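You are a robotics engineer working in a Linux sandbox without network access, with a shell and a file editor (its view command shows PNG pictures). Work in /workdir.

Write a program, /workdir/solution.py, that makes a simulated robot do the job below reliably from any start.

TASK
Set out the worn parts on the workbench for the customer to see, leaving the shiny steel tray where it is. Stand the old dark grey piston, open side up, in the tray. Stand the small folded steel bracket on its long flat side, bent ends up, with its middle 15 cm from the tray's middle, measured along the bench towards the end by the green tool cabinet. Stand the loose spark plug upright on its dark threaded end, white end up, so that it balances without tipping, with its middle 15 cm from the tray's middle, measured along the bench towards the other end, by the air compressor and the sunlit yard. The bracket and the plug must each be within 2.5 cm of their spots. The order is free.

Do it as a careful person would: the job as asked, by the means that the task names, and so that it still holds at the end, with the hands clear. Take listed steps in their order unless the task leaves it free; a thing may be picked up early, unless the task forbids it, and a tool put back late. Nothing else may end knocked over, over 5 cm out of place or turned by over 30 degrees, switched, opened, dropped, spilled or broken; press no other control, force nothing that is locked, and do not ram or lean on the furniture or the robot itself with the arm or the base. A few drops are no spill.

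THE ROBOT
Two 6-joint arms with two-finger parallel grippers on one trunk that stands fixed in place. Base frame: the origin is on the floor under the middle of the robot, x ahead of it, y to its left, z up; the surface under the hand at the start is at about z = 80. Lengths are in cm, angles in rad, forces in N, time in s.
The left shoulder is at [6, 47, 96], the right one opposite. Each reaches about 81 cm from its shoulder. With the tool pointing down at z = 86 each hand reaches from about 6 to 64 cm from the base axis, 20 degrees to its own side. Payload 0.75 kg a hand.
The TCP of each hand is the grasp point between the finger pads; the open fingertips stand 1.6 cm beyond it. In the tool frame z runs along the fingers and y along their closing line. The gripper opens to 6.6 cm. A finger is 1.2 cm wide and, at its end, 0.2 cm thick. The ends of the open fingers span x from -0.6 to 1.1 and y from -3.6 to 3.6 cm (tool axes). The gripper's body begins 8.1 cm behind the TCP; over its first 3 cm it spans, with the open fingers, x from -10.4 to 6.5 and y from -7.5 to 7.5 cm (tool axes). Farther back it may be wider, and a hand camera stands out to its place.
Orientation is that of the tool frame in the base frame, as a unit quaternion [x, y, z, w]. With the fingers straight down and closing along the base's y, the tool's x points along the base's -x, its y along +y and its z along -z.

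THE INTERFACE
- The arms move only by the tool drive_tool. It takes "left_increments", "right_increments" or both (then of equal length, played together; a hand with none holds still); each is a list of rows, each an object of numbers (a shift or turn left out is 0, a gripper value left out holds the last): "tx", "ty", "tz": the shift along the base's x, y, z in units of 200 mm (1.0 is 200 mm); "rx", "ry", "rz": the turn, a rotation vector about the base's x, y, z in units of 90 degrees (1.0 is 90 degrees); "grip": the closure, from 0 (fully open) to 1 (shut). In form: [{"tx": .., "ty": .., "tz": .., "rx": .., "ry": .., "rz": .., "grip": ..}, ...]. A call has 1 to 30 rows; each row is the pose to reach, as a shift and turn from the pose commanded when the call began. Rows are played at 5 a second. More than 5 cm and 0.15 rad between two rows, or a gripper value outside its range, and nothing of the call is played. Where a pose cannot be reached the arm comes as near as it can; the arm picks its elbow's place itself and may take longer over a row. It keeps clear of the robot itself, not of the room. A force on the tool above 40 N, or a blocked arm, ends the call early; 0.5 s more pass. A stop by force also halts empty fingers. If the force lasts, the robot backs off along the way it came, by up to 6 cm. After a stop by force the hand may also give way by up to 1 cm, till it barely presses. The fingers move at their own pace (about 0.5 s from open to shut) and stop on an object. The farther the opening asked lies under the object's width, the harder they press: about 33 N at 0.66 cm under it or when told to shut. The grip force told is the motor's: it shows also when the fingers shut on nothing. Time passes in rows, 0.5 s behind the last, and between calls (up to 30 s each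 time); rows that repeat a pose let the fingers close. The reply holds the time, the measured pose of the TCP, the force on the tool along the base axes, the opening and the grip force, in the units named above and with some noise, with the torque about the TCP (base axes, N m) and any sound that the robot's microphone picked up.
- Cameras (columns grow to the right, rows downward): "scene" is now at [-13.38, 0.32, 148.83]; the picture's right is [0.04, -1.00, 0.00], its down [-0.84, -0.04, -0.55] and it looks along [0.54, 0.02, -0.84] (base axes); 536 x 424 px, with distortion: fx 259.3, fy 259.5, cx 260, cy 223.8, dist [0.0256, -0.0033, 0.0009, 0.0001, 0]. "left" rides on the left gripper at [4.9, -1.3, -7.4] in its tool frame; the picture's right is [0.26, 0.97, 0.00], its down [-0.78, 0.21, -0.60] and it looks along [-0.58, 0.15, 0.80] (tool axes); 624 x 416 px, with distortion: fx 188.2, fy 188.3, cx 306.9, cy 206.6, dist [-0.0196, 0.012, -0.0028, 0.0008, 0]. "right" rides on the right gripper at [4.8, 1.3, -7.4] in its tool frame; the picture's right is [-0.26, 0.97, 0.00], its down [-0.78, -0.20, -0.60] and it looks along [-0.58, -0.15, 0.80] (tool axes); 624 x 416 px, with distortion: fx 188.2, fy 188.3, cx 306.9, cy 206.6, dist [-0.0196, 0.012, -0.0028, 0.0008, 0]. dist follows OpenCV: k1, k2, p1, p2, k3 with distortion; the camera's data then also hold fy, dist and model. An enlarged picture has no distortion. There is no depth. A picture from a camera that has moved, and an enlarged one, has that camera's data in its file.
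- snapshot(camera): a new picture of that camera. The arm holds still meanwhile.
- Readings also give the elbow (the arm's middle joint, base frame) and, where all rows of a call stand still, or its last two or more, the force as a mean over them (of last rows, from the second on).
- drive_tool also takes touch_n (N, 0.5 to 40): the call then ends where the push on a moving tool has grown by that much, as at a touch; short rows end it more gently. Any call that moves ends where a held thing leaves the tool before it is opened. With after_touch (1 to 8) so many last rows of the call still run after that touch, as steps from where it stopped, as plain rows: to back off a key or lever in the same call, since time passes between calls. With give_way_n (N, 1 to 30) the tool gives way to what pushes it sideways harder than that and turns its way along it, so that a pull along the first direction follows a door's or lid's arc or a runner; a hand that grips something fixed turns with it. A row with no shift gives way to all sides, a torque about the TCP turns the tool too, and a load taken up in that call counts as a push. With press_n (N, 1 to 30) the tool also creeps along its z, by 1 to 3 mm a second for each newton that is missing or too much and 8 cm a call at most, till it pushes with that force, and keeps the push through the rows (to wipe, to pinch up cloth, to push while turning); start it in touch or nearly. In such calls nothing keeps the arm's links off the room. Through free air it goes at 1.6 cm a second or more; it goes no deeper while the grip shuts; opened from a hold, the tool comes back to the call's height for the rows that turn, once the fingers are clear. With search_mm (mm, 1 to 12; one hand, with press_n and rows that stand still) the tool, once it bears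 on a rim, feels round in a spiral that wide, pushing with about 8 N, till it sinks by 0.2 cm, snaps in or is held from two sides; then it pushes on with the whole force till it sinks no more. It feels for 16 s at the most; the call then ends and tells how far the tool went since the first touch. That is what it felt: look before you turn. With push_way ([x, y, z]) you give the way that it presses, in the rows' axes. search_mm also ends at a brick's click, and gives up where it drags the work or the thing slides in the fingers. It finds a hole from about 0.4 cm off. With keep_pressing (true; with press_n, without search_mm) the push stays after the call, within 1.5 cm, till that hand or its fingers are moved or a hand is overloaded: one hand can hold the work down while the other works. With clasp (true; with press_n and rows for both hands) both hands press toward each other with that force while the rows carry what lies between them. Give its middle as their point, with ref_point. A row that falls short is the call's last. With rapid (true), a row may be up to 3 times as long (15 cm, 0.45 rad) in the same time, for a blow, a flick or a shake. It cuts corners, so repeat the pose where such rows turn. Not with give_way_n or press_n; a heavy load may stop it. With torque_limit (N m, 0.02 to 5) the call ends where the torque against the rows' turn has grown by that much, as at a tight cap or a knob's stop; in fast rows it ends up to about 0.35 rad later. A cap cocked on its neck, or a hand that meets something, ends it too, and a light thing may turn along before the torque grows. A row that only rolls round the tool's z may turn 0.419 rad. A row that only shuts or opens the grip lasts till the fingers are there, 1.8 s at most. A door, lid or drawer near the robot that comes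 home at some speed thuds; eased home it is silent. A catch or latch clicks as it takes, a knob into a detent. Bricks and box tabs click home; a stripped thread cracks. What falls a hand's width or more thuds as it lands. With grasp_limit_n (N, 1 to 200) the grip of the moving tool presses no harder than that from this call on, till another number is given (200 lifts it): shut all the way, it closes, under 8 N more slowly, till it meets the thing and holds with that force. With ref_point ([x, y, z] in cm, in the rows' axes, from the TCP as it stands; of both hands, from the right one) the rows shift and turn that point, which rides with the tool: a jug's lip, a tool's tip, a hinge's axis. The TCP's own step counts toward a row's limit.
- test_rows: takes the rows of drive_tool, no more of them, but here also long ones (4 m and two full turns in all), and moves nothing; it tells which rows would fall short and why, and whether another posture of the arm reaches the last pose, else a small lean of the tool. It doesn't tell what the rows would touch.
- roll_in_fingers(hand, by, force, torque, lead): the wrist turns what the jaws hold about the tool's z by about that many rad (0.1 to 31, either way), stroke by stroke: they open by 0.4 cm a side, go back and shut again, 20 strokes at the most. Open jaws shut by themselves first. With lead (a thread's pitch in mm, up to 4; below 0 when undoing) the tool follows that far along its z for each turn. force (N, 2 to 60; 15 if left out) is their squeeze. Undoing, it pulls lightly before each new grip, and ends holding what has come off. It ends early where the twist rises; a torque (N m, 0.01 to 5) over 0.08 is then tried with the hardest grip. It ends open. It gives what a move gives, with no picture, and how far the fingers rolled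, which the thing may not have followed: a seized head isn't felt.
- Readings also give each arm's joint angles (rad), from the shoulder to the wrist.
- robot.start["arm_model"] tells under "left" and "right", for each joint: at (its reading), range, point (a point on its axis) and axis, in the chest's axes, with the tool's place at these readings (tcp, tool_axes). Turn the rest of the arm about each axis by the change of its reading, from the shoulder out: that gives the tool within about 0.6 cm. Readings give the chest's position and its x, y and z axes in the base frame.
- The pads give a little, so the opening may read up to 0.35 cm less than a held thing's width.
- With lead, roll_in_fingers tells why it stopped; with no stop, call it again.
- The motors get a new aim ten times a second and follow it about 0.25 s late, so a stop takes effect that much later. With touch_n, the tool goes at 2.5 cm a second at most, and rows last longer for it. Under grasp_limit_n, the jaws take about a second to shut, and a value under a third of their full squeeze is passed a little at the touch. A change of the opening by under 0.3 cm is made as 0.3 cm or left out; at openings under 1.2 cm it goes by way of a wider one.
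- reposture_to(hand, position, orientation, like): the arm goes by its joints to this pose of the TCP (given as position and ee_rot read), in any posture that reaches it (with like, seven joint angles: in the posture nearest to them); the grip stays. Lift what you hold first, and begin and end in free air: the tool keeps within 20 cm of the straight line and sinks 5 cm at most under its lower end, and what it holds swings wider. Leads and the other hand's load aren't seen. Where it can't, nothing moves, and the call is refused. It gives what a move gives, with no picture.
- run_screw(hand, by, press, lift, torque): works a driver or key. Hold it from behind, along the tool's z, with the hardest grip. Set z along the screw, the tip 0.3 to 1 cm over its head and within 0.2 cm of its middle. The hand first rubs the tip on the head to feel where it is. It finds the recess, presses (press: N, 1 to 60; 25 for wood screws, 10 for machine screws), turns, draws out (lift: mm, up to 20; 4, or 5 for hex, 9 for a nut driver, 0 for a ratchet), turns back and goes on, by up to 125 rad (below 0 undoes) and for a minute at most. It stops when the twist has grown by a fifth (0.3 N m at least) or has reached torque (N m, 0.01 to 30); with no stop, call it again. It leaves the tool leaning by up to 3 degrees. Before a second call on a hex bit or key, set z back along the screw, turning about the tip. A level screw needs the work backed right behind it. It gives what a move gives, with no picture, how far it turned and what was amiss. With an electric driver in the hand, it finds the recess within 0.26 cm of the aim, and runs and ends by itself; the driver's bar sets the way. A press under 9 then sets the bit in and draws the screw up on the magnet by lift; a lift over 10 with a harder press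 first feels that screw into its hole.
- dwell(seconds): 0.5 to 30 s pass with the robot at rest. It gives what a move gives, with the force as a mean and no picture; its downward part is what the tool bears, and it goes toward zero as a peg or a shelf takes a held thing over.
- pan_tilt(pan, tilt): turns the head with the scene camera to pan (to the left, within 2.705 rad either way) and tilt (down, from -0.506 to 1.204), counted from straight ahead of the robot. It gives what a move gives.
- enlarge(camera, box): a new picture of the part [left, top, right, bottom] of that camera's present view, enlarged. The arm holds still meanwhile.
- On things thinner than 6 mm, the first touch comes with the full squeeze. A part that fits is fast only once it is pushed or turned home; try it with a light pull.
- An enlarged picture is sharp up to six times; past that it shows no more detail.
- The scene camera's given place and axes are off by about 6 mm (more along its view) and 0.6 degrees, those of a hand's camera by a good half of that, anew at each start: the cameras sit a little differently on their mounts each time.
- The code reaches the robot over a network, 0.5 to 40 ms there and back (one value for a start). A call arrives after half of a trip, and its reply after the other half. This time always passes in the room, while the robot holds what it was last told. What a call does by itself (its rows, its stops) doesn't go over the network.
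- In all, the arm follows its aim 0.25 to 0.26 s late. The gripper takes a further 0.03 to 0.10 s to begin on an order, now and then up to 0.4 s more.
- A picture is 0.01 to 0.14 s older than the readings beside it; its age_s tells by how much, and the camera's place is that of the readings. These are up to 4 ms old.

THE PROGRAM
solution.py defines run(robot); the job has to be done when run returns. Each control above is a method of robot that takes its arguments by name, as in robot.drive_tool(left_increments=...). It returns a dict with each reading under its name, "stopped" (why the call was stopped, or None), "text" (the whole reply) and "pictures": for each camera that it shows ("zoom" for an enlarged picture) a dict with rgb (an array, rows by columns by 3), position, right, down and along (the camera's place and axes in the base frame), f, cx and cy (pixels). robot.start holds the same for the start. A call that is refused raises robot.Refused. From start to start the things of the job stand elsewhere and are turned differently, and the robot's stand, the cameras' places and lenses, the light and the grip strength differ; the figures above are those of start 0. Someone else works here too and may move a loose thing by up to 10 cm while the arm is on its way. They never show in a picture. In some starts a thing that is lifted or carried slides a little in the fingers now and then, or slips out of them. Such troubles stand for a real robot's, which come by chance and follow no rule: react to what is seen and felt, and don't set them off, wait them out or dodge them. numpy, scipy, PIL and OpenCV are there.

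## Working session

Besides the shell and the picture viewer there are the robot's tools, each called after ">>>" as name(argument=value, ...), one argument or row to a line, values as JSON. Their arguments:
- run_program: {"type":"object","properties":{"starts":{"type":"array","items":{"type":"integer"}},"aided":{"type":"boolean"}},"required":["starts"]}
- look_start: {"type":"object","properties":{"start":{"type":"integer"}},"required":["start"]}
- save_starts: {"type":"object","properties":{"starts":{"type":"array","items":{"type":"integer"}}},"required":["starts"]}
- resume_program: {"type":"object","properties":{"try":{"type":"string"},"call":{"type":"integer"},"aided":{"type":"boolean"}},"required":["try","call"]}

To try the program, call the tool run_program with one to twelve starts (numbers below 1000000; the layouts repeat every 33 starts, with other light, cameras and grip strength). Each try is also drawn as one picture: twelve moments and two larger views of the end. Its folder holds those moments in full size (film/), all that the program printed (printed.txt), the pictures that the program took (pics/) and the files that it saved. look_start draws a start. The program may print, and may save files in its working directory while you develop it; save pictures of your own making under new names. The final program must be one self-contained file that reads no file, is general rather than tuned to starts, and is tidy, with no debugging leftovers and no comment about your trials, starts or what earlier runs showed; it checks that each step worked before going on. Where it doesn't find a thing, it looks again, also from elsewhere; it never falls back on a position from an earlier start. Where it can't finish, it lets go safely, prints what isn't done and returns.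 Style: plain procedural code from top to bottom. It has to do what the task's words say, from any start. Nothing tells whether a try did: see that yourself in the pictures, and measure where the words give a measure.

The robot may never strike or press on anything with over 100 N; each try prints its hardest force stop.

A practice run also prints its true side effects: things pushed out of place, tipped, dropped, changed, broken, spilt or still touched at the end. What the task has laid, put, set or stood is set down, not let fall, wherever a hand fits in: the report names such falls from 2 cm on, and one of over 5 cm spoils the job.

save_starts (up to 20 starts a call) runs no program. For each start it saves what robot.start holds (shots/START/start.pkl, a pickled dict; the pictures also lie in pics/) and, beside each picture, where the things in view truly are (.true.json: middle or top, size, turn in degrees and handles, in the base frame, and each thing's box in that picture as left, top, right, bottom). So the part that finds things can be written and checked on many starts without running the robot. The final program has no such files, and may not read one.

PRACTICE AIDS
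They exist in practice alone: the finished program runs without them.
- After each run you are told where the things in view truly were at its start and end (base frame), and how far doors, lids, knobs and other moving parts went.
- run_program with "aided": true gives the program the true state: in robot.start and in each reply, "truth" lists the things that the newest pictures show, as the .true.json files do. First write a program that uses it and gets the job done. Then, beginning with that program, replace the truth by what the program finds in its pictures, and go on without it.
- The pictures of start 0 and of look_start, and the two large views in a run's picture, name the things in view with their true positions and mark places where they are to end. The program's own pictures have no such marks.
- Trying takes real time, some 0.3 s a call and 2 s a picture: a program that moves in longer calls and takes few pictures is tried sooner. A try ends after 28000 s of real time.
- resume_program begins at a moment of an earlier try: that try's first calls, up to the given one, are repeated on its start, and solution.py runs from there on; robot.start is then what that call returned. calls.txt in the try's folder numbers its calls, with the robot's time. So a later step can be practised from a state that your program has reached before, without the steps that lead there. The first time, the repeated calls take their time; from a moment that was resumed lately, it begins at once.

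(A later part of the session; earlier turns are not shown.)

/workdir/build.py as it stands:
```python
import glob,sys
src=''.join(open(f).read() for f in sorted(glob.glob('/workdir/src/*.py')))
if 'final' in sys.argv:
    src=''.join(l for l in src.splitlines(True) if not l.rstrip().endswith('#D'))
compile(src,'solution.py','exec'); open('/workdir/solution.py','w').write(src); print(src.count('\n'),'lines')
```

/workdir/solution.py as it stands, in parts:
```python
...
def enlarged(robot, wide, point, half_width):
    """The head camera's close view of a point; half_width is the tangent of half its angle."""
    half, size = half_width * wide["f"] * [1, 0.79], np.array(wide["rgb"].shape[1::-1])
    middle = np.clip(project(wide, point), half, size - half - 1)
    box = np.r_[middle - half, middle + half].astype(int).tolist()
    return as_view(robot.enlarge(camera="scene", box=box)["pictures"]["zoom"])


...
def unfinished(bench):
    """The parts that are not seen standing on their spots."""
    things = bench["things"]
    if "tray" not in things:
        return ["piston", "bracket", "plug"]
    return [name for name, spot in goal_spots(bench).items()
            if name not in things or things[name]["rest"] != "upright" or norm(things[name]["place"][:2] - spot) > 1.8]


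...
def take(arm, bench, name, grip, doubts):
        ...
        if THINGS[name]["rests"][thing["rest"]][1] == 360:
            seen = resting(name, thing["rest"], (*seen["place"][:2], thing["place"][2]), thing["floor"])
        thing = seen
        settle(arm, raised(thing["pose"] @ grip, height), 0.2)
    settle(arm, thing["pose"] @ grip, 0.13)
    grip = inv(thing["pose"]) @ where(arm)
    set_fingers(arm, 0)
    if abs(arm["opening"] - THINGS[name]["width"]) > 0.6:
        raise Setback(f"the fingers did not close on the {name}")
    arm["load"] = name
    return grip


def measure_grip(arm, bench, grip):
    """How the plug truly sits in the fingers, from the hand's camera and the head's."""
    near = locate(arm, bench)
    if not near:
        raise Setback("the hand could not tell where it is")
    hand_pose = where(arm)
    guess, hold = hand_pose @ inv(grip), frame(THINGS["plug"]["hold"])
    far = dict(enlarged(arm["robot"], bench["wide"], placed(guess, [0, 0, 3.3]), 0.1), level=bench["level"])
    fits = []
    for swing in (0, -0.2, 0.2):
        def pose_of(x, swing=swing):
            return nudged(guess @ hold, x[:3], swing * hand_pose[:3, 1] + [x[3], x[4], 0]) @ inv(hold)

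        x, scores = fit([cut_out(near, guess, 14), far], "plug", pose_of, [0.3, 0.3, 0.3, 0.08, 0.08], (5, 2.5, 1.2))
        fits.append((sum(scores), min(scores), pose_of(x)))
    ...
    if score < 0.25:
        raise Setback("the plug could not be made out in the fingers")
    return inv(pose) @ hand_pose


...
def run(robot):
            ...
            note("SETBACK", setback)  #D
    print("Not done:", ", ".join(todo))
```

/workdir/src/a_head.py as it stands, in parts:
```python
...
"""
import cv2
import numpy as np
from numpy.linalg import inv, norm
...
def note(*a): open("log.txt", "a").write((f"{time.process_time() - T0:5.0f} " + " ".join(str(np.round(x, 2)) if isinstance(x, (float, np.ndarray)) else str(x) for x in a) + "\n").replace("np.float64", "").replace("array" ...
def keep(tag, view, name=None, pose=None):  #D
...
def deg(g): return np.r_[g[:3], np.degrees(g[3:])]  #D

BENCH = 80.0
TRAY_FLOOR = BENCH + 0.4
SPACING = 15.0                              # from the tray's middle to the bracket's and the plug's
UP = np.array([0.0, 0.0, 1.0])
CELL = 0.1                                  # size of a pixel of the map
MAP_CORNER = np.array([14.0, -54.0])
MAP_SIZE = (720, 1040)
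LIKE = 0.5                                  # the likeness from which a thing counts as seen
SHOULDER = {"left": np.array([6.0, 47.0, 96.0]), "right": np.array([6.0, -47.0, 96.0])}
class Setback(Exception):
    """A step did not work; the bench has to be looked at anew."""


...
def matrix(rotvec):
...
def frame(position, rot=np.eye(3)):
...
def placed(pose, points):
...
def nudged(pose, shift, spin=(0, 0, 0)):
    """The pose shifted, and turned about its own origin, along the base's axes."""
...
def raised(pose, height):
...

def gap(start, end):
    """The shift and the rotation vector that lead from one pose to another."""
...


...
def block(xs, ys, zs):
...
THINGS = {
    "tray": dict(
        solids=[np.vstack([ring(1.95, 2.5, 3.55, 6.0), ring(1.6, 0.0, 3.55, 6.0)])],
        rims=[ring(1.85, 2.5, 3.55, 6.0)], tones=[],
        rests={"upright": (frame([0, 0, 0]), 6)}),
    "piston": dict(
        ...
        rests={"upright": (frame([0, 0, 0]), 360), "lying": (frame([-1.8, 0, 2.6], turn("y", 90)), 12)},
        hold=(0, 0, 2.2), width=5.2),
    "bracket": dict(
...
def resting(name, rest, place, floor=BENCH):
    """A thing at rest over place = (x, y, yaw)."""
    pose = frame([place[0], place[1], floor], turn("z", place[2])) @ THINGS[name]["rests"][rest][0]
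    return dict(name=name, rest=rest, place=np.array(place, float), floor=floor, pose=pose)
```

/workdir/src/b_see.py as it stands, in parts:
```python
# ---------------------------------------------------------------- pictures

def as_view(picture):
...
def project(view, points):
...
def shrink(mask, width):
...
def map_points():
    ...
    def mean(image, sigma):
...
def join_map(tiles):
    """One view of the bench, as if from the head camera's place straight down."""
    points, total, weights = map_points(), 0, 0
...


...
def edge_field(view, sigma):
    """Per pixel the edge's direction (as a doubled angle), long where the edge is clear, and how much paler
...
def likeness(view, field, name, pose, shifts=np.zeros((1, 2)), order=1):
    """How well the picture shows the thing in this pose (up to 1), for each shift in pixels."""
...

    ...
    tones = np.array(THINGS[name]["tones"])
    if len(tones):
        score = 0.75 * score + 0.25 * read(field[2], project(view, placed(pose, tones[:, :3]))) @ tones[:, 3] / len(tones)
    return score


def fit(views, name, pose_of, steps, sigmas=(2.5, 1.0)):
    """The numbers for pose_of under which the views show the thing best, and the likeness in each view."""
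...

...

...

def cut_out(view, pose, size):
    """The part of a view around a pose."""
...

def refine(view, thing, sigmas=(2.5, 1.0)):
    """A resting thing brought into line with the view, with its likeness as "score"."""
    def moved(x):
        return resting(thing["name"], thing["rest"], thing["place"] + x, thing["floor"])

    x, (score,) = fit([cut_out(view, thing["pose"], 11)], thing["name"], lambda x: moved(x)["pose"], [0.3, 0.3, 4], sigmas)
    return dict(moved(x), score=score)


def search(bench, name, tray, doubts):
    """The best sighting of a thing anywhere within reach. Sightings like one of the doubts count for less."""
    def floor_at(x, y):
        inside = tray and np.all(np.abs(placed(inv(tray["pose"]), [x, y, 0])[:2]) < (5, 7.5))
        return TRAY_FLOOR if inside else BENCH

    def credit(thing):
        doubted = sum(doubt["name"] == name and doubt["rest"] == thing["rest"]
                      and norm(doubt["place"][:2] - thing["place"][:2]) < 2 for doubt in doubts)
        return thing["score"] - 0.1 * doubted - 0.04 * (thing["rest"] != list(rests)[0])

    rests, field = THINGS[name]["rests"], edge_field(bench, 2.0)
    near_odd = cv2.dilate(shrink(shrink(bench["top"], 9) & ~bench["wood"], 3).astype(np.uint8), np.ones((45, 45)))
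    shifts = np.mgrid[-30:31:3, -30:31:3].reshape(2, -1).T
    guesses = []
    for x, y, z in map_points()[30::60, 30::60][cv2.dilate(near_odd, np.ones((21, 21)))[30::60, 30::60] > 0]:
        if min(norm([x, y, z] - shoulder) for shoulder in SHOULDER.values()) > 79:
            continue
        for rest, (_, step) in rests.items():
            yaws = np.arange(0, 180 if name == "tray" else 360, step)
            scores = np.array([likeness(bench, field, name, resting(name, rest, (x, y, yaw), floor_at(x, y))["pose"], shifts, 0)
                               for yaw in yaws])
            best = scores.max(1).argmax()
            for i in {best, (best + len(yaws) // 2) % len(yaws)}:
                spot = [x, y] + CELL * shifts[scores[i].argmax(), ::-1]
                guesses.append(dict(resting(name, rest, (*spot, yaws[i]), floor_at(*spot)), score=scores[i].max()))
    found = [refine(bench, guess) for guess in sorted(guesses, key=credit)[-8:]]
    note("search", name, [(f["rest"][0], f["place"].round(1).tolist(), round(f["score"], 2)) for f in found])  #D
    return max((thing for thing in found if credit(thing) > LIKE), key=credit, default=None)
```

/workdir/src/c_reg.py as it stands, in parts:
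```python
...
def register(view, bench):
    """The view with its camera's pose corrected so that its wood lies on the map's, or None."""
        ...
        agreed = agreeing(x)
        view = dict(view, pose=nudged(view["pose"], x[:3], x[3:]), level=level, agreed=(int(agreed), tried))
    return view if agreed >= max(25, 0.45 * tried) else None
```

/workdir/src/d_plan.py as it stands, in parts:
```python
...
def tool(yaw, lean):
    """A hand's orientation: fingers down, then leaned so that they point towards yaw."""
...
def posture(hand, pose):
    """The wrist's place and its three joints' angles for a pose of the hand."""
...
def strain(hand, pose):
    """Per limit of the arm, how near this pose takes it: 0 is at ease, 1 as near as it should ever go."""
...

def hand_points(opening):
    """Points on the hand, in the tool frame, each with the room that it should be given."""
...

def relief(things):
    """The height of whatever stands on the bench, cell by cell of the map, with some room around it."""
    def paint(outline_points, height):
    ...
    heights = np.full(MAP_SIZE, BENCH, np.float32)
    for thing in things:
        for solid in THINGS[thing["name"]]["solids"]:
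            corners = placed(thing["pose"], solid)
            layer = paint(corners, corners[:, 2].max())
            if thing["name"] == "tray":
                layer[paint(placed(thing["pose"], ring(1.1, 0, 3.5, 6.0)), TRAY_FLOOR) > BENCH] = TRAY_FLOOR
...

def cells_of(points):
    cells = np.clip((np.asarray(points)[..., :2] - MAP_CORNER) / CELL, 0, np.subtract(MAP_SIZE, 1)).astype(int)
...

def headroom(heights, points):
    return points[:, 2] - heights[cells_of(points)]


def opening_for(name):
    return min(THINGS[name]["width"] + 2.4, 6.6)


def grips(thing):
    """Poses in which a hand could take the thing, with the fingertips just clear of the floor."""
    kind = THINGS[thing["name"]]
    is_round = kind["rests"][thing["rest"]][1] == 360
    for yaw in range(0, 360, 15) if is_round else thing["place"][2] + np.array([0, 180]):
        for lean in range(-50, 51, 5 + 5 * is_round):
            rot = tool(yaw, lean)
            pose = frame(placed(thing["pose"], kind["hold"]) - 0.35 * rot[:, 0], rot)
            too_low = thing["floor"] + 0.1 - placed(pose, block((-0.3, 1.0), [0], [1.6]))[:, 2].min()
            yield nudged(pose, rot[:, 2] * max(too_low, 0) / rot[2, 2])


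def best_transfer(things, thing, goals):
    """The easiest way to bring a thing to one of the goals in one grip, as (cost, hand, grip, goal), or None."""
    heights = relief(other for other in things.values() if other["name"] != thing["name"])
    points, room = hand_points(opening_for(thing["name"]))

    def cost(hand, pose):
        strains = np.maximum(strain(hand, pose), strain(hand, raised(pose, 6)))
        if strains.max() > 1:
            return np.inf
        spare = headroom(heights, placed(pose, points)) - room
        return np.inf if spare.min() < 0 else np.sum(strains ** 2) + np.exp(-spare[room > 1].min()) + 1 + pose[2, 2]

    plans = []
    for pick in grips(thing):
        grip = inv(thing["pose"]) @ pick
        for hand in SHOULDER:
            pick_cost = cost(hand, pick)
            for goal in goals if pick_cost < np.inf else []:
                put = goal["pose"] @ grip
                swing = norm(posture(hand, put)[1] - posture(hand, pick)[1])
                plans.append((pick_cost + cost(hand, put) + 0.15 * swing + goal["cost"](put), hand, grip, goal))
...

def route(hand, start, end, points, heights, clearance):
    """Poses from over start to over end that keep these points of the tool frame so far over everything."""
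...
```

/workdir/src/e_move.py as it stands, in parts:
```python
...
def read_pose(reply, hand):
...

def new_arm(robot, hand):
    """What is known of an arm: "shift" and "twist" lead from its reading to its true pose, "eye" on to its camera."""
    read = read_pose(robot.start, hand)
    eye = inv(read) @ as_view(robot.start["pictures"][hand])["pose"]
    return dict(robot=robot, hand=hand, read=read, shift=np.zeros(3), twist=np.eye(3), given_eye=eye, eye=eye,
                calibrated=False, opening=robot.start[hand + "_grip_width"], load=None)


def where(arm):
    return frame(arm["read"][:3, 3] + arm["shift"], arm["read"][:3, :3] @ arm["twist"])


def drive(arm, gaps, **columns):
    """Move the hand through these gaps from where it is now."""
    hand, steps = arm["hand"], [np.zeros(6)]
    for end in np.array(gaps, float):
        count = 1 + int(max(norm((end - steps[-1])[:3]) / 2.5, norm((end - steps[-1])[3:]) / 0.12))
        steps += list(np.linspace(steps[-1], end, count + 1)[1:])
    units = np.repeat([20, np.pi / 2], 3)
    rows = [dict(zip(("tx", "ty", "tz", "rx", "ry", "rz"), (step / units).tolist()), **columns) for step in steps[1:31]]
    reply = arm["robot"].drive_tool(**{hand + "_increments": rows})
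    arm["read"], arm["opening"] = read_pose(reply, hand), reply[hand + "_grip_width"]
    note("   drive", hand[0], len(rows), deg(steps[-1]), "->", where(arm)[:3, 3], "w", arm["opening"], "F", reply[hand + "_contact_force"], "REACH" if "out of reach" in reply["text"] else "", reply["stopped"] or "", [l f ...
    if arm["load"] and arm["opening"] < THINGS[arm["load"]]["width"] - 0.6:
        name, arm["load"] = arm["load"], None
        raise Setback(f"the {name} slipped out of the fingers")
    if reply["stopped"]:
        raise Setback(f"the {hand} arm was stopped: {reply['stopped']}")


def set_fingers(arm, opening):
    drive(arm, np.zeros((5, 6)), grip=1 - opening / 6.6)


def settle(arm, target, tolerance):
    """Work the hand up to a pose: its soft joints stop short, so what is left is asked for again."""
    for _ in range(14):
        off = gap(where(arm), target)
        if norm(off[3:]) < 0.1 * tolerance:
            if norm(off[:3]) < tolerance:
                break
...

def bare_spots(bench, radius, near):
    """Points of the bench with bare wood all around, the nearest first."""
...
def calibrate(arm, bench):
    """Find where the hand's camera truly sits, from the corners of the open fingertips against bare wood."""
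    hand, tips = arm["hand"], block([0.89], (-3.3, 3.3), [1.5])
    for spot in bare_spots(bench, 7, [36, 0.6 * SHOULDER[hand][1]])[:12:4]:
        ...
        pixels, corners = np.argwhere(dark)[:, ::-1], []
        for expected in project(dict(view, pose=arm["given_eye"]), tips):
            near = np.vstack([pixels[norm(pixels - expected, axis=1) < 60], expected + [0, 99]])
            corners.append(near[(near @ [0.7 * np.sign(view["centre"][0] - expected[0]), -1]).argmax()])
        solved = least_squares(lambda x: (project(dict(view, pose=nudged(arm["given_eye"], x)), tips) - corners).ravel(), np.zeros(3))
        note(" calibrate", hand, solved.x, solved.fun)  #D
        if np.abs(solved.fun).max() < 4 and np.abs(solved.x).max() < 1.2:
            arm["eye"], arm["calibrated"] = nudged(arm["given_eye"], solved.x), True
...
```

```bash
cd /workdir && cp -r src src_v1 && python - <<'E'
import re
def sub(f, old, new, n=1):
    s=open(f).read(); assert s.count(old)>=1, (f, old); open(f,'w').write(s.replace(old,new) if n==0 else s.replace(old,new,n))
a='src/a_head.py'
sub(a,'import cv2\n','from functools import lru_cache\n\nimport cv2\n')
sub(a,'''def gap(start, end):''','''def backed(pose, height):
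    """The pose drawn back along its own z till it is so much higher."""
    return frame(pose[:3, 3] + height * pose[:3, 2] / pose[2, 2], pose[:3, :3])


def gap(start, end):''')
sub(a,'hold=(0, 0, 2.2), width=5.2','hold=(0, 0, 2.0), width=5.2')
sub(a,'''    return dict(name=name, rest=rest, place=np.array(place, float), floor=floor, pose=pose)
''','''    return dict(name=name, rest=rest, place=np.array(place, float), floor=floor, pose=pose)


def is_round(thing):
    return THINGS[thing["name"]]["rests"][thing["rest"]][1] == 360


def body(name, pose):
    return placed(pose, np.vstack(THINGS[name]["solids"]))


''')
sub(a,'''    """A step did not work; the bench has to be looked at anew."""''','''    """A step did not work out as planned."""''')

b='src/b_see.py'
s=open(b).read()
i,j=s.index('def fit(views'),s.index('def cut_out')
s=s[:i]+'''def fit(views, name, poses_of, starts, steps, sigmas):
    """The numbers for poses_of under which the views show the thing best, and the likeness in each view."""
    for sigma in sigmas:
        fields = [edge_field(view, sigma) for view in views]

        def scores(x):
            return [likeness(view, field, name, pose)[0] for view, field, pose in zip(views, fields, poses_of(x))]

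        def climb(x):
            simplex = np.vstack([x, x + np.diag(steps) * sigma / 2.5])
            return minimize(lambda x: -sum(scores(x)), x, method="Nelder-Mead",
                            options=dict(initial_simplex=simplex, xatol=0.02, fatol=1e-3, maxfev=80 * len(x)))

        starts = [min(map(climb, np.array(starts, float)), key=lambda result: result.fun).x]
    return starts[0], scores(starts[0])


'''+s[j:]
i=s.index('def refine(')
s=s[:i]+'''def refine(view, thing, sigmas=(2.5, 1.0)):
    """A resting thing brought into line with the view, with its likeness as "score"."""
    def at(place):
        yaw = thing["place"][2] if is_round(thing) else place[2]
        return resting(thing["name"], thing["rest"], (*place[:2], yaw), thing["floor"])

    place, (score,) = fit([cut_out(view, thing["pose"], 11)], thing["name"], lambda place: [at(place)["pose"]],
                          [thing["place"]], [0.3, 0.3, 4], sigmas)
    return dict(at(place), score=score)


def credit(thing, doubts):
    """A sighting's score, less if its rest is an unlikely one or if a closer look has disproved the like."""
    doubted = sum(doubt["name"] == thing["name"] and doubt["rest"] == thing["rest"]
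                  and norm(doubt["place"][:2] - thing["place"][:2]) < 2 for doubt in doubts)
    return thing["score"] - 0.1 * doubted - 0.04 * (thing["rest"] != next(iter(THINGS[thing["name"]]["rests"])))


def in_tray(things, spot, margin):
    """Whether a spot lies at least so far inside the tray's walls."""
    return "tray" in things and all(abs(placed(inv(things["tray"]["pose"]), [*spot, 0])[:2]) + margin < (5, 7.5))


def search(chart, name, bench):
    """The best sighting of a thing anywhere within reach on a chart made by join_map, or None."""
    def trial(rest, spot, yaw):
        return resting(name, rest, (*spot, yaw), TRAY_FLOOR if in_tray(bench["things"], spot, 0) else BENCH)

    def merit(thing):
        return credit(thing, bench["doubts"])

    field, guesses = edge_field(chart, 2.0), []
    odd = shrink(shrink(chart["top"], 9) & ~chart["wood"], 3)
    near_odd = cv2.dilate(odd.astype(np.uint8), np.ones((65, 65))) > 0
    shifts = np.mgrid[-30:31:3, -30:31:3].reshape(2, -1).T
    for point in map_points()[30::60, 30::60][near_odd[30::60, 30::60]]:
        if min(norm(point - shoulder) for shoulder in SHOULDER.values()) > 79:
            continue
        for rest, (_, step) in THINGS[name]["rests"].items():
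            yaws = np.arange(0, 180 if name == "tray" else 360, step)
            scores = np.array([likeness(chart, field, name, trial(rest, point[:2], yaw)["pose"], shifts, 0)
                               for yaw in yaws])
            best = scores.max(1).argmax()
            for i in {best, (best + len(yaws) // 2) % len(yaws)}:
                spot = point[:2] + CELL * shifts[scores[i].argmax(), ::-1]
                guesses.append(dict(trial(rest, spot, yaws[i]), score=scores[i].max()))
    found = [refine(chart, guess) for guess in sorted(guesses, key=merit)[-8:]]
    note("search", name, [(f["rest"][0], f["place"].round(1).tolist(), round(f["score"], 2)) for f in sorted(found, key=merit)[::-1]])  #D
    return max((thing for thing in found if merit(thing) > LIKE), key=merit, default=None)
'''
s=s.replace('''    """One view of the bench, as if from the head camera's place straight down."""''','''    """One chart of the bench from views taken at one place, as if the camera had looked straight down."""''')
s=s.replace('''    if len(tones):
        score = 0.75 * score + 0.25 * read(field[2], project(view, placed(pose, tones[:, :3]))) @ tones[:, 3] / len(tones)
''','''    if len(tones):
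        paleness = read(field[2], project(view, placed(pose, tones[:, :3])))
        score = 0.75 * score + 0.25 * paleness @ tones[:, 3] / len(tones)
''')
open(b,'w').write(s)

c='src/c_reg.py'
sub(c,'''        view = dict(view, pose=nudged(view["pose"], x[:3], x[3:]), level=level, agreed=(int(agreed), tried))
''','''        view = dict(view, pose=nudged(view["pose"], x[:3], x[3:]), level=level)
    view["agreed"] = (int(agreed), tried)  #D
''')

d='src/d_plan.py'
s=open(d).read()
s=s.replace('def hand_points(opening):','@lru_cache\ndef hand_points(opening):')
s=s.replace('''def relief(things):
    """The height of whatever stands on the bench, cell by cell of the map, with some room around it."""''','''def relief(things, without):
    """The height of the things but one, cell by cell of the map, with some room around them."""''')
s=s.replace('''    for thing in things:
        for solid in THINGS[thing["name"]]["solids"]:
            corners = placed(thing["pose"], solid)
            layer = paint(corners, corners[:, 2].max())
            if thing["name"] == "tray":''','''    for name, thing in things.items():
        for solid in THINGS[name]["solids"] if name != without else []:
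            corners = placed(thing["pose"], solid)
            layer = paint(corners, corners[:, 2].max())
            if name == "tray":''')
i,j=s.index('def cells_of'),s.index('def route(')
s=s[:i]+'''def headroom(heights, points):
    cells = np.clip((points[:, :2] - MAP_CORNER) / CELL, 0, np.subtract(MAP_SIZE, 1)).astype(int)
    return points[:, 2] - heights[cells[:, 0], cells[:, 1]]


def effort(hand, poses, opening, heights):
    """How awkward it is for a hand to pass through these poses; infinite where it cannot."""
    strains = np.max([strain(hand, pose) for pose in poses], axis=0)
    if strains.max() > 1:
        return np.inf
    points, room = hand_points(opening)
    spare = np.min([headroom(heights, placed(pose, points)) for pose in poses], axis=0) - room
    return np.inf if spare.min() < 0 else np.sum(strains ** 2) + np.exp(-spare[room > 1].min()) + 1 + poses[0][2, 2]


def opening_for(name):
    return min(THINGS[name]["width"] + 2.4, OPEN)


def ways_to_take(thing, heights, tried):
    """The grips in which a hand can take a resting thing, fingertips just clear of the floor. A grip is the
    hand's pose in the thing's frame. One like those tried before counts as dearer."""
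    name, ways = thing["name"], []
    for yaw in range(0, 360, 15) if is_round(thing) else thing["place"][2] + np.array([0, 180]):
        for lean in range(-50, 51, 10 if is_round(thing) else 5):
            rot = tool(yaw, lean)
            pose = frame(placed(thing["pose"], THINGS[name]["hold"]) - 0.35 * rot[:, 0], rot)
            too_low = thing["floor"] + 0.1 - placed(pose, block((-0.3, 1.0), [0], [1.6]))[:, 2].min()
            pose = backed(pose, max(too_low, 0))
            for hand in SHOULDER:
                cost = effort(hand, [pose, raised(pose, 6), backed(pose, 2), backed(pose, 5)], opening_for(name), heights)
                cost += sum(0.3 for way in tried if (way["name"], way["hand"]) == (name, hand)
                            and norm(gap(way["pose"], pose)[3:]) < 0.3)
                ways.append(dict(name=name, hand=hand, pose=pose, grip=inv(thing["pose"]) @ pose, cost=cost))
    return [way for way in ways if way["cost"] < np.inf]


def best_plan(ways, goals, heights):
    """The easiest of these ways to hold a thing with one of these goals for it, or None."""
    goals = [goal for goal in goals if headroom(heights, body(goal["name"], goal["pose"])).min() > -0.2]
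    plans = []
    for way in ways:
        hand, angles = way["hand"], posture(way["hand"], way["pose"])[1]
        for goal in goals:
            pose = goal["pose"] @ way["grip"]
            cost = effort(hand, [pose, raised(pose, 6)], OPEN, heights)
            if cost < np.inf:
                cost += 0.15 * norm(posture(hand, pose)[1] - angles) + goal["cost"](pose)
                plans.append(dict(way, goal=goal, cost=way["cost"] + cost))
    return min(plans, key=lambda plan: plan["cost"], default=None)


'''+s[j:]
open(d,'w').write(s)
sub(a,'LIKE = 0.5 ','OPEN = 6.6                                  # the fingers\' widest opening\nLIKE = 0.5 ')

e='src/e_move.py'
s=open(e).read()
i,j=s.index('def new_arm'),s.index('def bare_spots')
s=s[:i]+'''def new_arm(robot, hand):
    """What is known of an arm. "shift" and "twist" lead from its reading to its true pose, "eye" on to its
    camera; "load" names what it holds in "grip"."""
    read = read_pose(robot.start, hand)
    eye = inv(read) @ as_view(robot.start["pictures"][hand])["pose"]
    return dict(robot=robot, hand=hand, read=read, shift=np.zeros(3), twist=np.eye(3), given_eye=eye, eye=eye,
                calibrated=False, level=None, opening=robot.start[hand + "_grip_width"], bearing=False,
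                load=None, grip=None, dropped=set())


def where(arm):
    return frame(arm["read"][:3, 3] + arm["shift"], arm["read"][:3, :3] @ arm["twist"])


def drive(arm, gaps, **columns):
    """Move the hand through these gaps from where it is now."""
    hand, steps = arm["hand"], [np.zeros(6)]
    for end in np.array(gaps, float):
        count = 1 + int(max(norm((end - steps[-1])[:3]) / 2.5, norm((end - steps[-1])[3:]) / 0.12))
        steps += list(np.linspace(steps[-1], end, count + 1)[1:])
    keys, units = ("tx", "ty", "tz", "rx", "ry", "rz"), np.repeat([20, np.pi / 2], 3)
    rows = [dict(zip(keys, (step / units).tolist()), **columns) for step in steps[1:31]]
    reply = arm["robot"].drive_tool(**{hand + "_increments": rows})
    arm["read"], arm["opening"] = read_pose(reply, hand), reply[hand + "_grip_width"]
    arm["bearing"] = reply[hand + "_contact_force"][2] > 16     # more than the joints' friction accounts for
    note("   drive", hand[0], len(rows), deg(steps[-1]), "->", where(arm)[:3, 3], "w", arm["opening"], "F", reply[hand + "_contact_force"], "REACH" if "out of reach" in reply["text"] else "", reply["stopped"] or "", [l for l in reply["text"].split("\\n") if "sound" in l or "hear" in l])  #D
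    if arm["load"] and arm["opening"] < THINGS[arm["load"]]["width"] - 0.75:
        name, arm["load"] = arm["load"], None
        arm["dropped"].add(name)
        raise Setback(f"the {name} slipped out of the fingers")
    if reply["stopped"]:
        raise Setback(f"the {hand} arm was stopped: {reply['stopped'][:60]}")


def set_fingers(arm, opening):
    drive(arm, np.zeros((5, 6)), grip=1 - opening / OPEN)


def settle(arm, target, tolerance, slack=0.5):
    """Work the hand up to a pose: its soft joints stop short, so what is left is asked for again."""
    for _ in range(14):
        off = gap(where(arm), target)
        if norm(off[3:]) < 0.1 * tolerance:
            if norm(off[:3]) < tolerance:
                break
            off[3:] = 0
        if arm["bearing"] and off[2] < 0:
            break
        drive(arm, [off])
    note("  settle", _, deg(gap(where(arm), target)))  #D
    if norm(gap(where(arm), target)[:3]) > tolerance + slack:
        raise Setback(f"the {arm['hand']} hand did not get where it should")


def lower(arm, height, beyond):
    """Let the hand down in small steps till it bears on something, which is expected at this height. It goes no
    farther than so much beyond."""
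    pressed = 0
    while (before := where(arm)[2, 3]) > height - beyond and not arm["bearing"]:
        step = np.clip(before - height, 0.2, 0.5)
        drive(arm, [[0, 0, -step, 0, 0, 0]])
        sunk = before - where(arm)[2, 3]
        pressed = 0 if sunk > 0.5 * step else pressed + step - sunk
        if pressed > (0.25 if before < height + 0.3 else 3):
            break
    note("  lowered", where(arm)[2, 3] - height)  #D


def locate(arm, bench):
    """Take a picture with the hand and return that view. Where it shows enough wood, learn the hand's true pose."""
    view = as_view(arm["robot"].snapshot(camera=arm["hand"])["pictures"][arm["hand"]])
    arm["read"] = view["pose"] @ inv(arm["given_eye"])
    for guess in (where(arm), arm["read"], nudged(where(arm), 0, (0.05, 0, 0)), nudged(where(arm), 0, (0, 0.05, 0))):
        found = register(dict(view, pose=guess @ arm["eye"]), bench)
        if found:
            true = found["pose"] @ inv(arm["eye"])
            note("  locate", found["agreed"], "change", deg(gap(where(arm), true)))  #D
            arm["shift"], arm["twist"] = true[:3, 3] - arm["read"][:3, 3], arm["read"][:3, :3].T @ true[:3, :3]
            arm["level"] = found["level"]
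            return dict(found, located=True)
    note("  locate FAILED")  #D
    return dict(view, pose=where(arm) @ arm["eye"], level=arm["level"] or bench["level"], located=False)


def check_load(arm, view):
    """See whether the load has moved in the fingers: it can slide between the pads and swing about their line."""
    name = arm["load"]

    def poses_of(x):
        return [where(arm) @ frame(x[:3], matrix([0, x[3], 0])) @ inv(arm["grip"])]

    def fitted(starts):
        return fit([view], name, poses_of, starts, [0.3, 0.1, 0.3, 0.08], (4, 2))

    x, (score,) = fitted([np.zeros(4)])
    first = (x, score)  #D
    if score < LIKE:
        field = edge_field(view, 5)
        trials = np.mgrid[-3:3.1:0.75, 0:1, -0.75:3.1:0.75, -1.4:1.5:0.2].reshape(4, -1).T
        trials = sorted(trials, key=lambda x: likeness(view, field, name, *poses_of(x))[0])
        other, (other_score,) = fitted(trials[-3:])
        note("    other", other, other_score)  #D
        if other_score > score + 0.1:
            x, score = other, other_score
    before, after = (project(view, body(name, *poses_of(y))) for y in (np.zeros(4), x))
    note("  load", first[0], first[1], "px", norm(after - before, axis=1).mean())  #D
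    keep("load_" + name, view, name, *poses_of(x))  #D
    if score > 0.3 and norm(after - before, axis=1).mean() > 15:
        arm["grip"] = inv(*poses_of(x)) @ where(arm)
        raise Setback(f"the {name} slid in the fingers")


def travel(arm, bench, end, clearance):
    """Take the hand to a pose over end, keeping it and its load so far over everything on the way."""
    points, stride = hand_points(arm["opening"])[0], 6
    if arm["load"]:
        points, stride = np.vstack([points, body(arm["load"], inv(arm["grip"]))]), 3
    poses = route(arm["hand"], where(arm), end, points, relief(bench["things"], arm["load"]), clearance)
    note(" travel", arm["hand"], len(poses), poses[0][:3, 3], poses[-1][:3, 3], "min x", min(p[0, 3] for p in poses))  #D
    settle(arm, poses[0], 0.8, slack=clearance / 2)
    for i in range(1, len(poses), stride):
        if arm["load"]:
            check_load(arm, locate(arm, bench))
        drive(arm, [gap(where(arm), pose) for pose in poses[i:i + stride]])
        note("   off", deg(gap(where(arm), poses[i:i + stride][-1])))  #D
    settle(arm, poses[-1], 0.8, slack=clearance / 2)


def park(arm, bench):
    """Take the hand out of the head camera's view of the bench."""
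    side = np.sign(SHOULDER[arm["hand"]][1])
    pose = frame([22, side * 42, 108], tool(-20 * side, 0))
    if norm(gap(where(arm), pose)[:3]) > 3:
        travel(arm, bench, pose, 6)


'''+s[j:]
s=s.replace('''        solved = least_squares(lambda x: (project(dict(view, pose=nudged(arm["given_eye"], x)), tips) - corners).ravel(), np.zeros(3))
''','''        solved = least_squares(
            lambda x: (project(dict(view, pose=nudged(arm["given_eye"], x)), tips) - corners).ravel(), np.zeros(3))
''')
s=s.replace('block([0.89], (-3.3, 3.3), [1.5])','block([0.89], (-OPEN / 2, OPEN / 2), [1.5])')
open(e,'w').write(s)
E
cat > src/f_job.py <<'E'


# ---------------------------------------------------------------- looking over the bench

def enlarged(robot, wide, point, half_width):
    """The head camera's close view of a point; half_width is the tangent of half its angle."""
    half, size = half_width * wide["f"] * [1, 0.79], np.array(wide["rgb"].shape[1::-1])
    middle = np.clip(project(wide, point), half, size - half - 1)
    box = np.r_[middle - half, middle + half].astype(int).tolist()
    return as_view(robot.enlarge(camera="scene", box=box)["pictures"]["zoom"])


def look_around(arms, bench, name):
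    """Look for a thing with the hands' cameras, from above the bench."""
    for arm in arms.values():
        side, thing = np.sign(SHOULDER[arm["hand"]][1]), None
        for x, y in ((26, 10), (42, 6), (42, 20), (26, 26)):
            travel(arm, bench, frame([x, side * y, BENCH + 18], tool(0, 0)), 10)
            view = locate(arm, bench)
            thing = view["located"] and search(join_map([view]), name, bench)
            if thing:
                break
        park(arm, bench)
        if thing:
            return thing
    return None


def survey(robot, arms, bench):
    """Map the bench anew and find the things on it: where they are expected, else anywhere, else from elsewhere."""
    robot.pan_tilt(pan=0, tilt=0.88)
    wide = as_view(robot.snapshot(camera="scene")["pictures"]["scene"])
    tiles = [enlarged(robot, wide, [x, y, BENCH], 0.23) for x in (30, 48, 68) for y in (-27, 0, 27)]
    bench.update(join_map(tiles), wide=wide)
    things = bench["things"]
    for name in THINGS:
        thing = refine(bench, things.pop(name), (4, 2, 1)) if name in things else None
        note(" expected", name, thing and (thing["rest"], thing["place"], round(thing["score"], 2)))  #D
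        if not thing or credit(thing, bench["doubts"]) < LIKE:
            thing = search(bench, name, bench)
        if thing:
            things[name] = thing
            keep("survey_" + name, bench, name, thing["pose"])  #D
    for name in THINGS:
        if name not in things and (thing := look_around(arms, bench, name)):
            things[name] = thing
    note("survey", {n: (t["rest"], t["place"].round(2).tolist(), round(t["score"], 2)) for n, t in bench["things"].items()})  #D


def goal_spots(bench):
    """The parts' spots. The grain runs along the bench; the green cabinet is at its left end, the yard at its right."""
    field, wood = edge_field(bench, 1.0), shrink(bench["wood"], 9)
    angle = 0.5 * np.arctan2(field[1][wood].sum(), -field[0][wood].sum())
    middle, leftward = bench["things"]["tray"]["place"][:2], np.array([-np.sin(angle), np.cos(angle)])
    return {"piston": middle, "bracket": middle + SPACING * leftward, "plug": middle - SPACING * leftward}


def unfinished(bench):
    """The parts that are not seen standing on their spots."""
    things = bench["things"]
    if "tray" not in things:
        return list(PARTS)
    spots = goal_spots(bench)

    def done(name):
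        if name not in things or things[name]["rest"] != "upright":
            return False
        spot = things[name]["place"][:2]
        return in_tray(things, spot, 2.7) if name == "piston" else norm(spot - spots[name]) < 1.8

    return [name for name in PARTS if not done(name)]


# ---------------------------------------------------------------- taking a part up and setting it down

def plan_for(bench, name, held=None):
    """The best plan that brings a part to its spot; failing that, one that lays it where there is such a plan."""
    things, spot = bench["things"], goal_spots(bench)[name]
    heights = relief(things, name)
    ways = [held] if held else ways_to_take(things[name], heights, bench["tried"])
    sight = (spot - bench["pose"][:2, 3]) / norm(spot - bench["pose"][:2, 3])

    def blindness(pose):
        """The plug's swing in the fingers shows only where the head looks along their closing line."""
        return 2 * (1 - abs(pose[:2, 1] @ sight)) if name == "plug" else 0

    floor = TRAY_FLOOR if name == "piston" else BENCH
    goals = [dict(resting(name, "upright", (*spot, yaw), floor), cost=blindness) for yaw in range(0, 360, 15)]
    plan = best_plan(ways, goals, heights)
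    for stop in [] if plan else bare_spots(bench, 6, [36, 0.8 * spot[1]])[:12]:
        stops = []
        for yaw in range(0, 360, 30):
            laid = resting(name, things[name]["rest"], (*stop[:2], yaw))
            if onward := best_plan(ways_to_take(laid, heights, []), goals[::2], heights):
                stops.append(dict(laid, cost=lambda _, cost=onward["cost"]: cost))
        if plan := best_plan(ways, stops, heights):
            break
    note("PLAN", name, plan and (plan["hand"], plan["goal"]["rest"], plan["goal"]["place"].round(1).tolist(), "lean", np.degrees(np.arccos(-plan["pose"][2, 2])).round(), np.degrees(np.arccos(-(plan["goal"]["pose"] @ plan["grip"])[2, 2])).round(), round(plan["cost"], 2)))  #D
    return plan


def confirm(view, bench, name):
    """Check in a hand's view that a part rests where it is thought to, and note its exact place."""
    thing = bench["things"][name]
    seen = refine(view, thing, (4, 2, 1))
    note("  seen", name, seen["place"] - thing["place"], seen["score"])  #D
    keep("seen_" + name, view, name, seen["pose"])  #D
    if seen["score"] < 0.7 * LIKE:
        bench["doubts"].append(thing)
        raise Setback(f"the {name} is not as expected")
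    bench["things"][name] = seen
    return seen["pose"]


def take(arm, bench, name, grip):
    """Come in along the fingers, following the part in the hand's camera, and close on it."""
    thing = bench["things"][name]
    top = body(name, thing["pose"])[:, 2].max() - thing["floor"]
    travel(arm, bench, backed(thing["pose"] @ grip, 5), 3.5)
    set_fingers(arm, opening_for(name))
    view = locate(arm, bench)
    if not view["located"]:
        raise Setback(f"the {arm['hand']} hand could not tell where it is")
    settle(arm, backed(confirm(view, bench, name) @ grip, min(top + 0.5, 5)), 0.25)
    pose = confirm(locate(arm, bench), bench, name)
    settle(arm, backed(pose @ grip, min(top + 0.5, 5) / 2), 0.25)
    settle(arm, raised(pose @ grip, 0.5), 0.15)
    lower(arm, (pose @ grip)[2, 3], -0.1)
    note("  at pick", deg(gap(where(arm), pose @ grip)))  #D
    arm["grip"] = inv(pose) @ where(arm)
    set_fingers(arm, 0)
    if abs(arm["opening"] - THINGS[name]["width"]) > 0.6:
        raise Setback(f"the fingers did not close on the {name}")
    arm["load"] = name


def measure_plug(arm, bench):
    """Find exactly how the plug sits in the fingers, from the hand's camera and the head's together."""
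    near = locate(arm, bench)
    check_load(arm, near)
    hand, hold = where(arm), frame(THINGS["plug"]["hold"])
    guess = hand @ inv(arm["grip"])
    far = dict(enlarged(arm["robot"], bench["wide"], placed(guess, [0, 0, 3.3]), 0.1), level=bench["level"])

    def poses_of(x):
        pose = nudged(guess @ hold, x[:3], [x[3], x[4], 0]) @ inv(hold)
        return pose, pose @ frame(x[5] * UP)    # the two cameras need not agree on its height

    starts = [(0, 0, 0, *swing * hand[:2, 1], 0) for swing in (0, -0.2, 0.2)]
    x, scores = fit([cut_out(near, guess, 14), far], "plug", poses_of, starts, [0.3, 0.3, 0.3, 0.08, 0.08, 0.2],
                    (5, 2.5, 1.2))
    pose = poses_of(x)[0]
    keep("near", near, "plug", pose); keep("far", far, "plug", poses_of(x)[1])  #D
    note("  measure", x[:3], np.degrees(x[3:5]), x[5], np.array(scores), "at", pose[:3, 3], "tilt", np.degrees(pose[:2, 2]))  #D
    if min(scores) < 0.25 or not near["located"]:
        raise Setback("the plug could not be made out in the fingers")
    arm["grip"] = inv(pose) @ hand
    return pose


def balance(arm, bench, goal):
    """Bring the held plug down on its spot, till it bears on the bench and is seen to be plumb."""
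    down = False
    for height in (1.5, 0.8) + 6 * (0.6,):
        held = measure_plug(arm, bench)
        tilt, axis = np.arccos(min(held[2, 2], 1)), np.cross(held[:3, 2], UP)
        if down and tilt < 0.06 and held[2, 3] < BENCH + 0.5:
            return
        if tilt > 0.2:
            break
        target = frame(goal["pose"][:3, 3], matrix(axis) @ held[:3, :3]) @ arm["grip"]
        down = tilt < 0.03 and norm(held[:3, 3] - goal["pose"][:3, 3]) < 1.2
        if down:
            lower(arm, target[2, 3], 1.5)
        else:
            settle(arm, raised(target, height), 0.2)
    raise Setback("the plug does not stand plumb")


def set_down(arm, bench, goal):
    """Carry the held part to the goal and let it down till it bears there."""
    target = goal["pose"] @ arm["grip"]
    travel(arm, bench, target, 2.5)
    if goal["name"] == "plug" and goal["rest"] == "upright":
        return balance(arm, bench, goal)
    for height in (2, 0.8):
        check_load(arm, locate(arm, bench))
        settle(arm, raised(target, height), 0.25)
    return lower(arm, target[2, 3], 1.5)


def put(arm, bench, goal):
    """Set the held part down, by a new plan where it has moved in the fingers; let go and see that it stays."""
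    name = arm["load"]
    for tries_left in range(4, -1, -1):
        try:
            set_down(arm, bench, goal)
            break
        except Setback as setback:
            held = dict(hand=arm["hand"], pose=where(arm), grip=arm["grip"], cost=0)
            plan = tries_left and arm["load"] and plan_for(bench, name, held)
            if not plan:
                raise
            print(setback)
            note("SETBACK (held)", setback)  #D
            goal = plan["goal"]
    spot = (where(arm) @ inv(arm["grip"]) @ inv(THINGS[name]["rests"][goal["rest"]][0]))[:2, 3]
    arm["load"], bench["things"][name] = None, resting(name, goal["rest"], (*spot, goal["place"][2]), goal["floor"])
    set_fingers(arm, OPEN)
    confirm(locate(arm, bench), bench, name)


def clear_hand(arm, bench):
    """Set down whatever the hand still holds, right there; open it and park it."""
    if name := arm["load"]:
        lower(arm, where(arm)[2, 3] + BENCH - body(name, where(arm) @ inv(arm["grip"]))[:, 2].min(), 5)
        arm["load"], bench["things"][name]["pose"] = None, where(arm) @ inv(arm["grip"])
    if arm["opening"] < OPEN - 0.5:
        set_fingers(arm, OPEN)
    park(arm, bench)


# ---------------------------------------------------------------- the job

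def next_plan(arms, bench, todo):
    """A plan for the first part that has one. A part that fell onto its spot is set down again where that can be."""
    fallen = [name for name in PARTS if name not in todo and any(name in arm["dropped"] for arm in arms.values())]
    tries = [way["name"] for way in bench["tried"]]
    for name in sorted(fallen + todo, key=lambda name: tries.count(name) // 3):
        for arm in arms.values():
            arm["dropped"].discard(name)
        if {name, "tray"} <= set(bench["things"]) and (plan := plan_for(bench, name)):
            return plan
    return None


def run(robot):
    arms = {hand: new_arm(robot, hand) for hand in SHOULDER}
    bench, todo, idle = dict(things={}, doubts=[], tried=[]), list(PARTS), 0
    for rounds_left in range(20, -1, -1):
        try:
            for arm in arms.values():
                clear_hand(arm, bench)
            survey(robot, arms, bench)
            todo = unfinished(bench)
            plan = rounds_left > 2 and next_plan(arms, bench, todo)
            if not plan:
                idle += 1
                if not todo or idle > 2:
                    break
                continue
            arm = arms[plan["hand"]]
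            bench["tried"].append(plan)
            if not arm["calibrated"]:
                calibrate(arm, bench)
            take(arm, bench, plan["name"], plan["grip"])
            put(arm, bench, plan["goal"])
        except (Setback, robot.Refused) as setback:
            print(setback)
            note("SETBACK", setback)  #D
    print("Not done: " + ", ".join(todo) if todo else "All three parts stand on their spots.")
E
python - <<'E'
s=open('/workdir/src/a_head.py').read()
s=s.replace('BENCH = 80.0\n','PARTS = ("piston", "bracket", "plug")       # the plug last, as it is the easiest to knock over\nBENCH = 80.0\n')
open('/workdir/src/a_head.py','w').write(s)
E
python build.py; cat t_plan.py | head -40
```

```text
979 lines
import pickle,sys,time,glob,json
exec(''.join(open(f).read() for f in sorted(glob.glob('src/[ad]_*.py'))))
np.set_printoptions(precision=2,suppress=True,linewidth=190)
def desc(h,p):
    z=p[:3,2]; yaw=np.degrees(np.arctan2(-p[0,1],p[1,1])); lean=np.degrees(np.arctan2(z[:2]@[np.cos(np.radians(yaw)),np.sin(np.radians(yaw))],-z[2]))
    return f"y{yaw:.0f} l{lean:.0f} r{norm(posture(h,p)[0]-SHOULDER[h]):.0f}"
for s in map(int,sys.argv[1:]):
    d={x['name']:x for x in json.load(open(f'shots/{s}/pics/000_scene.true.json'))['things']}
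    for c in('left','right'):
        for x in json.load(open(f'shots/{s}/pics/000_{c}.true.json'))['things']: d.setdefault(x['name'],x)
    try: g=lambda n:d[n]['centre'][:2]; T={'tray':resting('tray','upright',g('parts tray')+[0]),'piston':resting('piston','upright',g('old piston')+[0]),'bracket':resting('bracket','upright',g('steel bracket')+[90]),'plug':resting('plug','lying',g('old spark plug')+[0])}
    except KeyError as e: print(s,'missing',e); continue
    out=f"{s} T{g('parts tray')}"; t=time.time()
    for n,dy,fl in(('piston',0,TRAY_FLOOR),('bracket',15,BENCH),('plug',-15,BENCH)):
        x,y=g('parts tray')
        goals=[dict(resting(n,'upright',[x,y+dy,yaw],fl),cost=(lambda p:1.5*abs(p[1,1])) if n=='plug' else lambda p:0) for yaw in range(0,360,15)]
        p=best_transfer(T,T[n],goals)
        if p is None: out+=f" | {n} NONE {T[n]['place'][:2]}"; T[n]=goals[0]; continue
        c,h,grip,goal=p; out+=f" | {h[0]} {c:.1f} {desc(h,T[n]['pose']@grip)} > {desc(h,goal['pose']@grip)}"; T[n]=goal
    print(out,round(time.time()-t,1))
```

```bash
cd /workdir && cat > t_plan.py <<'E'
import pickle,sys,time,glob,json
exec(''.join(open(f).read() for f in sorted(glob.glob('src/[ad]_*.py'))))
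np.set_printoptions(precision=2,suppress=True,linewidth=190)
def desc(h,p):
    z=p[:3,2]; yaw=np.degrees(np.arctan2(-p[0,1],p[1,1])); lean=np.degrees(np.arctan2(z[:2]@[np.cos(np.radians(yaw)),np.sin(np.radians(yaw))],-z[2]))
    return f"l{lean:.0f}"
for s in map(int,sys.argv[1:]):
    d={x['name']:x for x in json.load(open(f'shots/{s}/pics/000_scene.true.json'))['things']}
    for c in('left','right'):
        for x in json.load(open(f'shots/{s}/pics/000_{c}.true.json'))['things']: d.setdefault(x['name'],x)
    try: g=lambda n:d[n]['centre'][:2]; T={'tray':resting('tray','upright',g('parts tray')+[0]),'piston':resting('piston','upright',g('old piston')+[0]),'bracket':resting('bracket','upright',g('steel bracket')+[90]),'plug':resting('plug','lying',g('old spark plug')+[0])}
    except KeyError as e: print(s,'missing',e); continue
    out=f"{s}"; t=time.time()
    for n,dy,fl in(('piston',0,TRAY_FLOOR),('bracket',15,BENCH),('plug',-15,BENCH)):
        x,y=g('parts tray'); sight=np.array([x+13,y+dy]); sight/=norm(sight)
        goals=[dict(resting(n,'upright',[x,y+dy,yaw],fl),cost=(lambda p:2*(1-abs(p[:2,1]@sight))) if n=='plug' else lambda p:0) for yaw in range(0,360,15)]
        H=relief(T,n); p=best_plan(ways_to_take(T[n],H,[]),goals,H)
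        if p is None: out+=f" | {n} NONE {T[n]['place'][:2]}"; T[n]=goals[0]; continue
        h=p['hand']; put=p['goal']['pose']@p['grip']
        R=route(h,p['pose'],put,np.vstack([hand_points(THINGS[n]['width'])[0],body(n,inv(p['grip']))]),H,2.5)
        low=[body(n,r@inv(p['grip']))[:,2].min()-80 for r in R]
        out+=f" | {h[0]} {p['cost']:.1f} {desc(h,p['pose'])}>{desc(h,put)} dx{min(r[0,3] for r in R)-p['pose'][0,3]:.0f} h{max(low):.0f} s{max(strain(h,r).max() for r in R):.1f}"; T[n]=p['goal']
    print(out,round(time.time()-t))
E
nproc; seq 0 32 | xargs -P 4 -n 3 python t_plan.py | sort -n
```

```text
2
0 | r 0.4 l20>l20 dx-3 h6 s0.3 | l 1.2 l15>l15 dx-0 h3 s0.7 | r 2.3 l-25>l65 dx-2 h3 s0.6 4
1 | l 1.4 l30>l30 dx0 h5 s0.9 | l 0.2 l10>l10 dx0 h3 s0.2 | r 2.9 l-20>l70 dx-1 h3 s0.7 4
2 | r 1.7 l40>l40 dx-5 h6 s0.7 | l 1.2 l15>l15 dx-0 h3 s0.6 | r 2.5 l-20>l70 dx-2 h3 s0.5 4
3 | l 2.2 l40>l40 dx0 h6 s0.9 | l 1.0 l15>l15 dx0 h3 s0.5 | r 2.7 l-20>l70 dx-0 h3 s0.7 4
4 | r 1.5 l30>l30 dx-4 h6 s0.7 | l 1.3 l25>l25 dx0 h3 s0.6 | r 2.1 l-25>l65 dx-1 h3 s0.5 3
5 | r 0.7 l20>l20 dx0 h5 s0.5 | l 0.4 l15>l15 dx-0 h3 s0.2 | r 1.9 l-25>l65 dx-1 h3 s0.5 4
6 | l 1.8 l30>l30 dx-0 h6 s0.9 | l 0.5 l10>l10 dx-0 h3 s0.3 | r 2.9 l-20>l70 dx-1 h3 s0.7 4
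7 | r 1.6 l30>l30 dx0 h6 s0.9 | l 1.7 l30>l30 dx0 h3 s0.7 | r 1.3 l-30>l60 dx0 h3 s0.3 3
8 | l 0.6 l20>l20 dx0 h5 s0.5 | l 0.0 l0>l0 dx-0 h3 s0.0 | r 2.1 l-25>l65 dx-1 h3 s0.5 4
9 | r 0.4 l20>l20 dx0 h5 s0.4 | l 1.2 l20>l20 dx0 h3 s0.7 | r 2.6 l-20>l70 dx-3 h3 s0.6 4
10 | r 1.3 l30>l30 dx0 h5 s0.8 | l 0.2 l15>l15 dx0 h3 s0.2 | plug NONE [41.4 -8. ] 4
11 | r 0.4 l20>l20 dx0 h5 s0.3 | l 0.7 l15>l15 dx0 h3 s0.4 | r 2.6 l-20>l70 dx-3 h3 s0.6 5
12 | l 1.1 l30>l30 dx0 h6 s0.8 | l 0.3 l10>l10 dx0 h3 s0.2 | r 2.0 l-25>l65 dx-0 h3 s0.4 4
13 | l 0.8 l30>l30 dx0 h5 s0.5 | l 0.2 l0>l0 dx0 h3 s0.1 | r 2.1 l-25>l65 dx-1 h3 s0.4 5
14 | r 1.5 l30>l30 dx0 h5 s0.7 | l 0.5 l20>l20 dx0 h3 s0.5 | r 2.1 l-25>l65 dx-0 h3 s0.4 4
15 | r 1.7 l40>l40 dx0 h5 s1.0 | l 1.1 l20>l20 dx0 h3 s0.7 | r 2.0 l-25>l65 dx-0 h3 s0.4 4
16 | r 2.4 l40>l40 dx0 h6 s0.9 | l 0.5 l25>l25 dx0 h3 s0.4 | r 2.3 l-25>l65 dx-0 h3 s0.5 4
17 | l 1.7 l40>l40 dx0 h5 s0.8 | l 0.7 l10>l10 dx0 h3 s0.4 | r 2.0 l-25>l65 dx-0 h3 s0.4 4
18 | r 3.0 l50>l50 dx0 h6 s0.8 | l 1.4 l30>l30 dx-0 h3 s0.6 | r 1.6 l-25>l65 dx-0 h3 s0.3 4
19 | r 2.4 l40>l40 dx-0 h6 s0.9 | l 1.1 l25>l25 dx0 h3 s0.6 | r 1.9 l-25>l65 dx-0 h3 s0.4 4
20 | r 0.6 l20>l20 dx0 h5 s0.5 | l 0.9 l15>l15 dx-0 h3 s0.5 | r 1.9 l-25>l65 dx-1 h3 s0.5 5
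21 | r 0.8 l30>l30 dx0 h5 s0.5 | l 1.1 l20>l20 dx-0 h3 s0.5 | r 1.9 l-25>l65 dx-0 h3 s0.4 5
22 | r 1.0 l30>l30 dx-2 h6 s0.5 | l 0.8 l20>l20 dx-0 h3 s0.4 | r 2.2 l-25>l65 dx-1 h3 s0.4 3
23 | r 1.2 l30>l30 dx0 h5 s0.7 | l 0.6 l20>l20 dx-0 h3 s0.5 | r 1.7 l-25>l65 dx-0 h3 s0.4 4
24 | l 2.7 l40>l40 dx-0 h6 s1.0 | l 0.9 l20>l20 dx-0 h3 s0.5 | r 3.2 l-20>l70 dx0 h3 s0.7 3
25 | r 1.2 l30>l30 dx0 h6 s0.7 | l 0.9 l25>l25 dx0 h3 s0.6 | r 1.7 l-25>l65 dx-0 h3 s0.4 3
26 | l 3.0 l50>l50 dx0 h6 s0.9 | l 0.8 l20>l20 dx-0 h3 s0.4 | r 1.6 l-25>l65 dx-0 h3 s0.3 3
27 | r 0.4 l20>l20 dx0 h5 s0.2 | l 1.3 l25>l25 dx0 h3 s0.6 | r 2.3 l-25>l65 dx-2 h3 s0.6 3
28 | l 2.3 l40>l40 dx0 h6 s0.9 | l 0.9 l10>l10 dx0 h3 s0.6 | r 1.9 l-25>l65 dx-0 h3 s0.4 4
29 | r 0.8 l30>l30 dx0 h5 s0.4 | l 0.6 l10>l10 dx0 h3 s0.4 | r 2.3 l-25>l65 dx-1 h3 s0.5 3
30 | r 1.5 l30>l30 dx-0 h5 s0.9 | l 0.5 l20>l20 dx0 h3 s0.4 | r 2.1 l-25>l65 dx-0 h3 s0.4 3
31 | r 1.0 l30>l30 dx0 h5 s0.6 | l 0.8 l25>l25 dx0 h3 s0.6 | r 1.8 l-25>l65 dx-0 h3 s0.5 4
32 | l 0.9 l30>l30 dx-2 h6 s0.5 | l 0.1 l0>l0 dx0 h3 s0.0 | r 2.1 l-25>l65 dx-1 h3 s0.5 3
```

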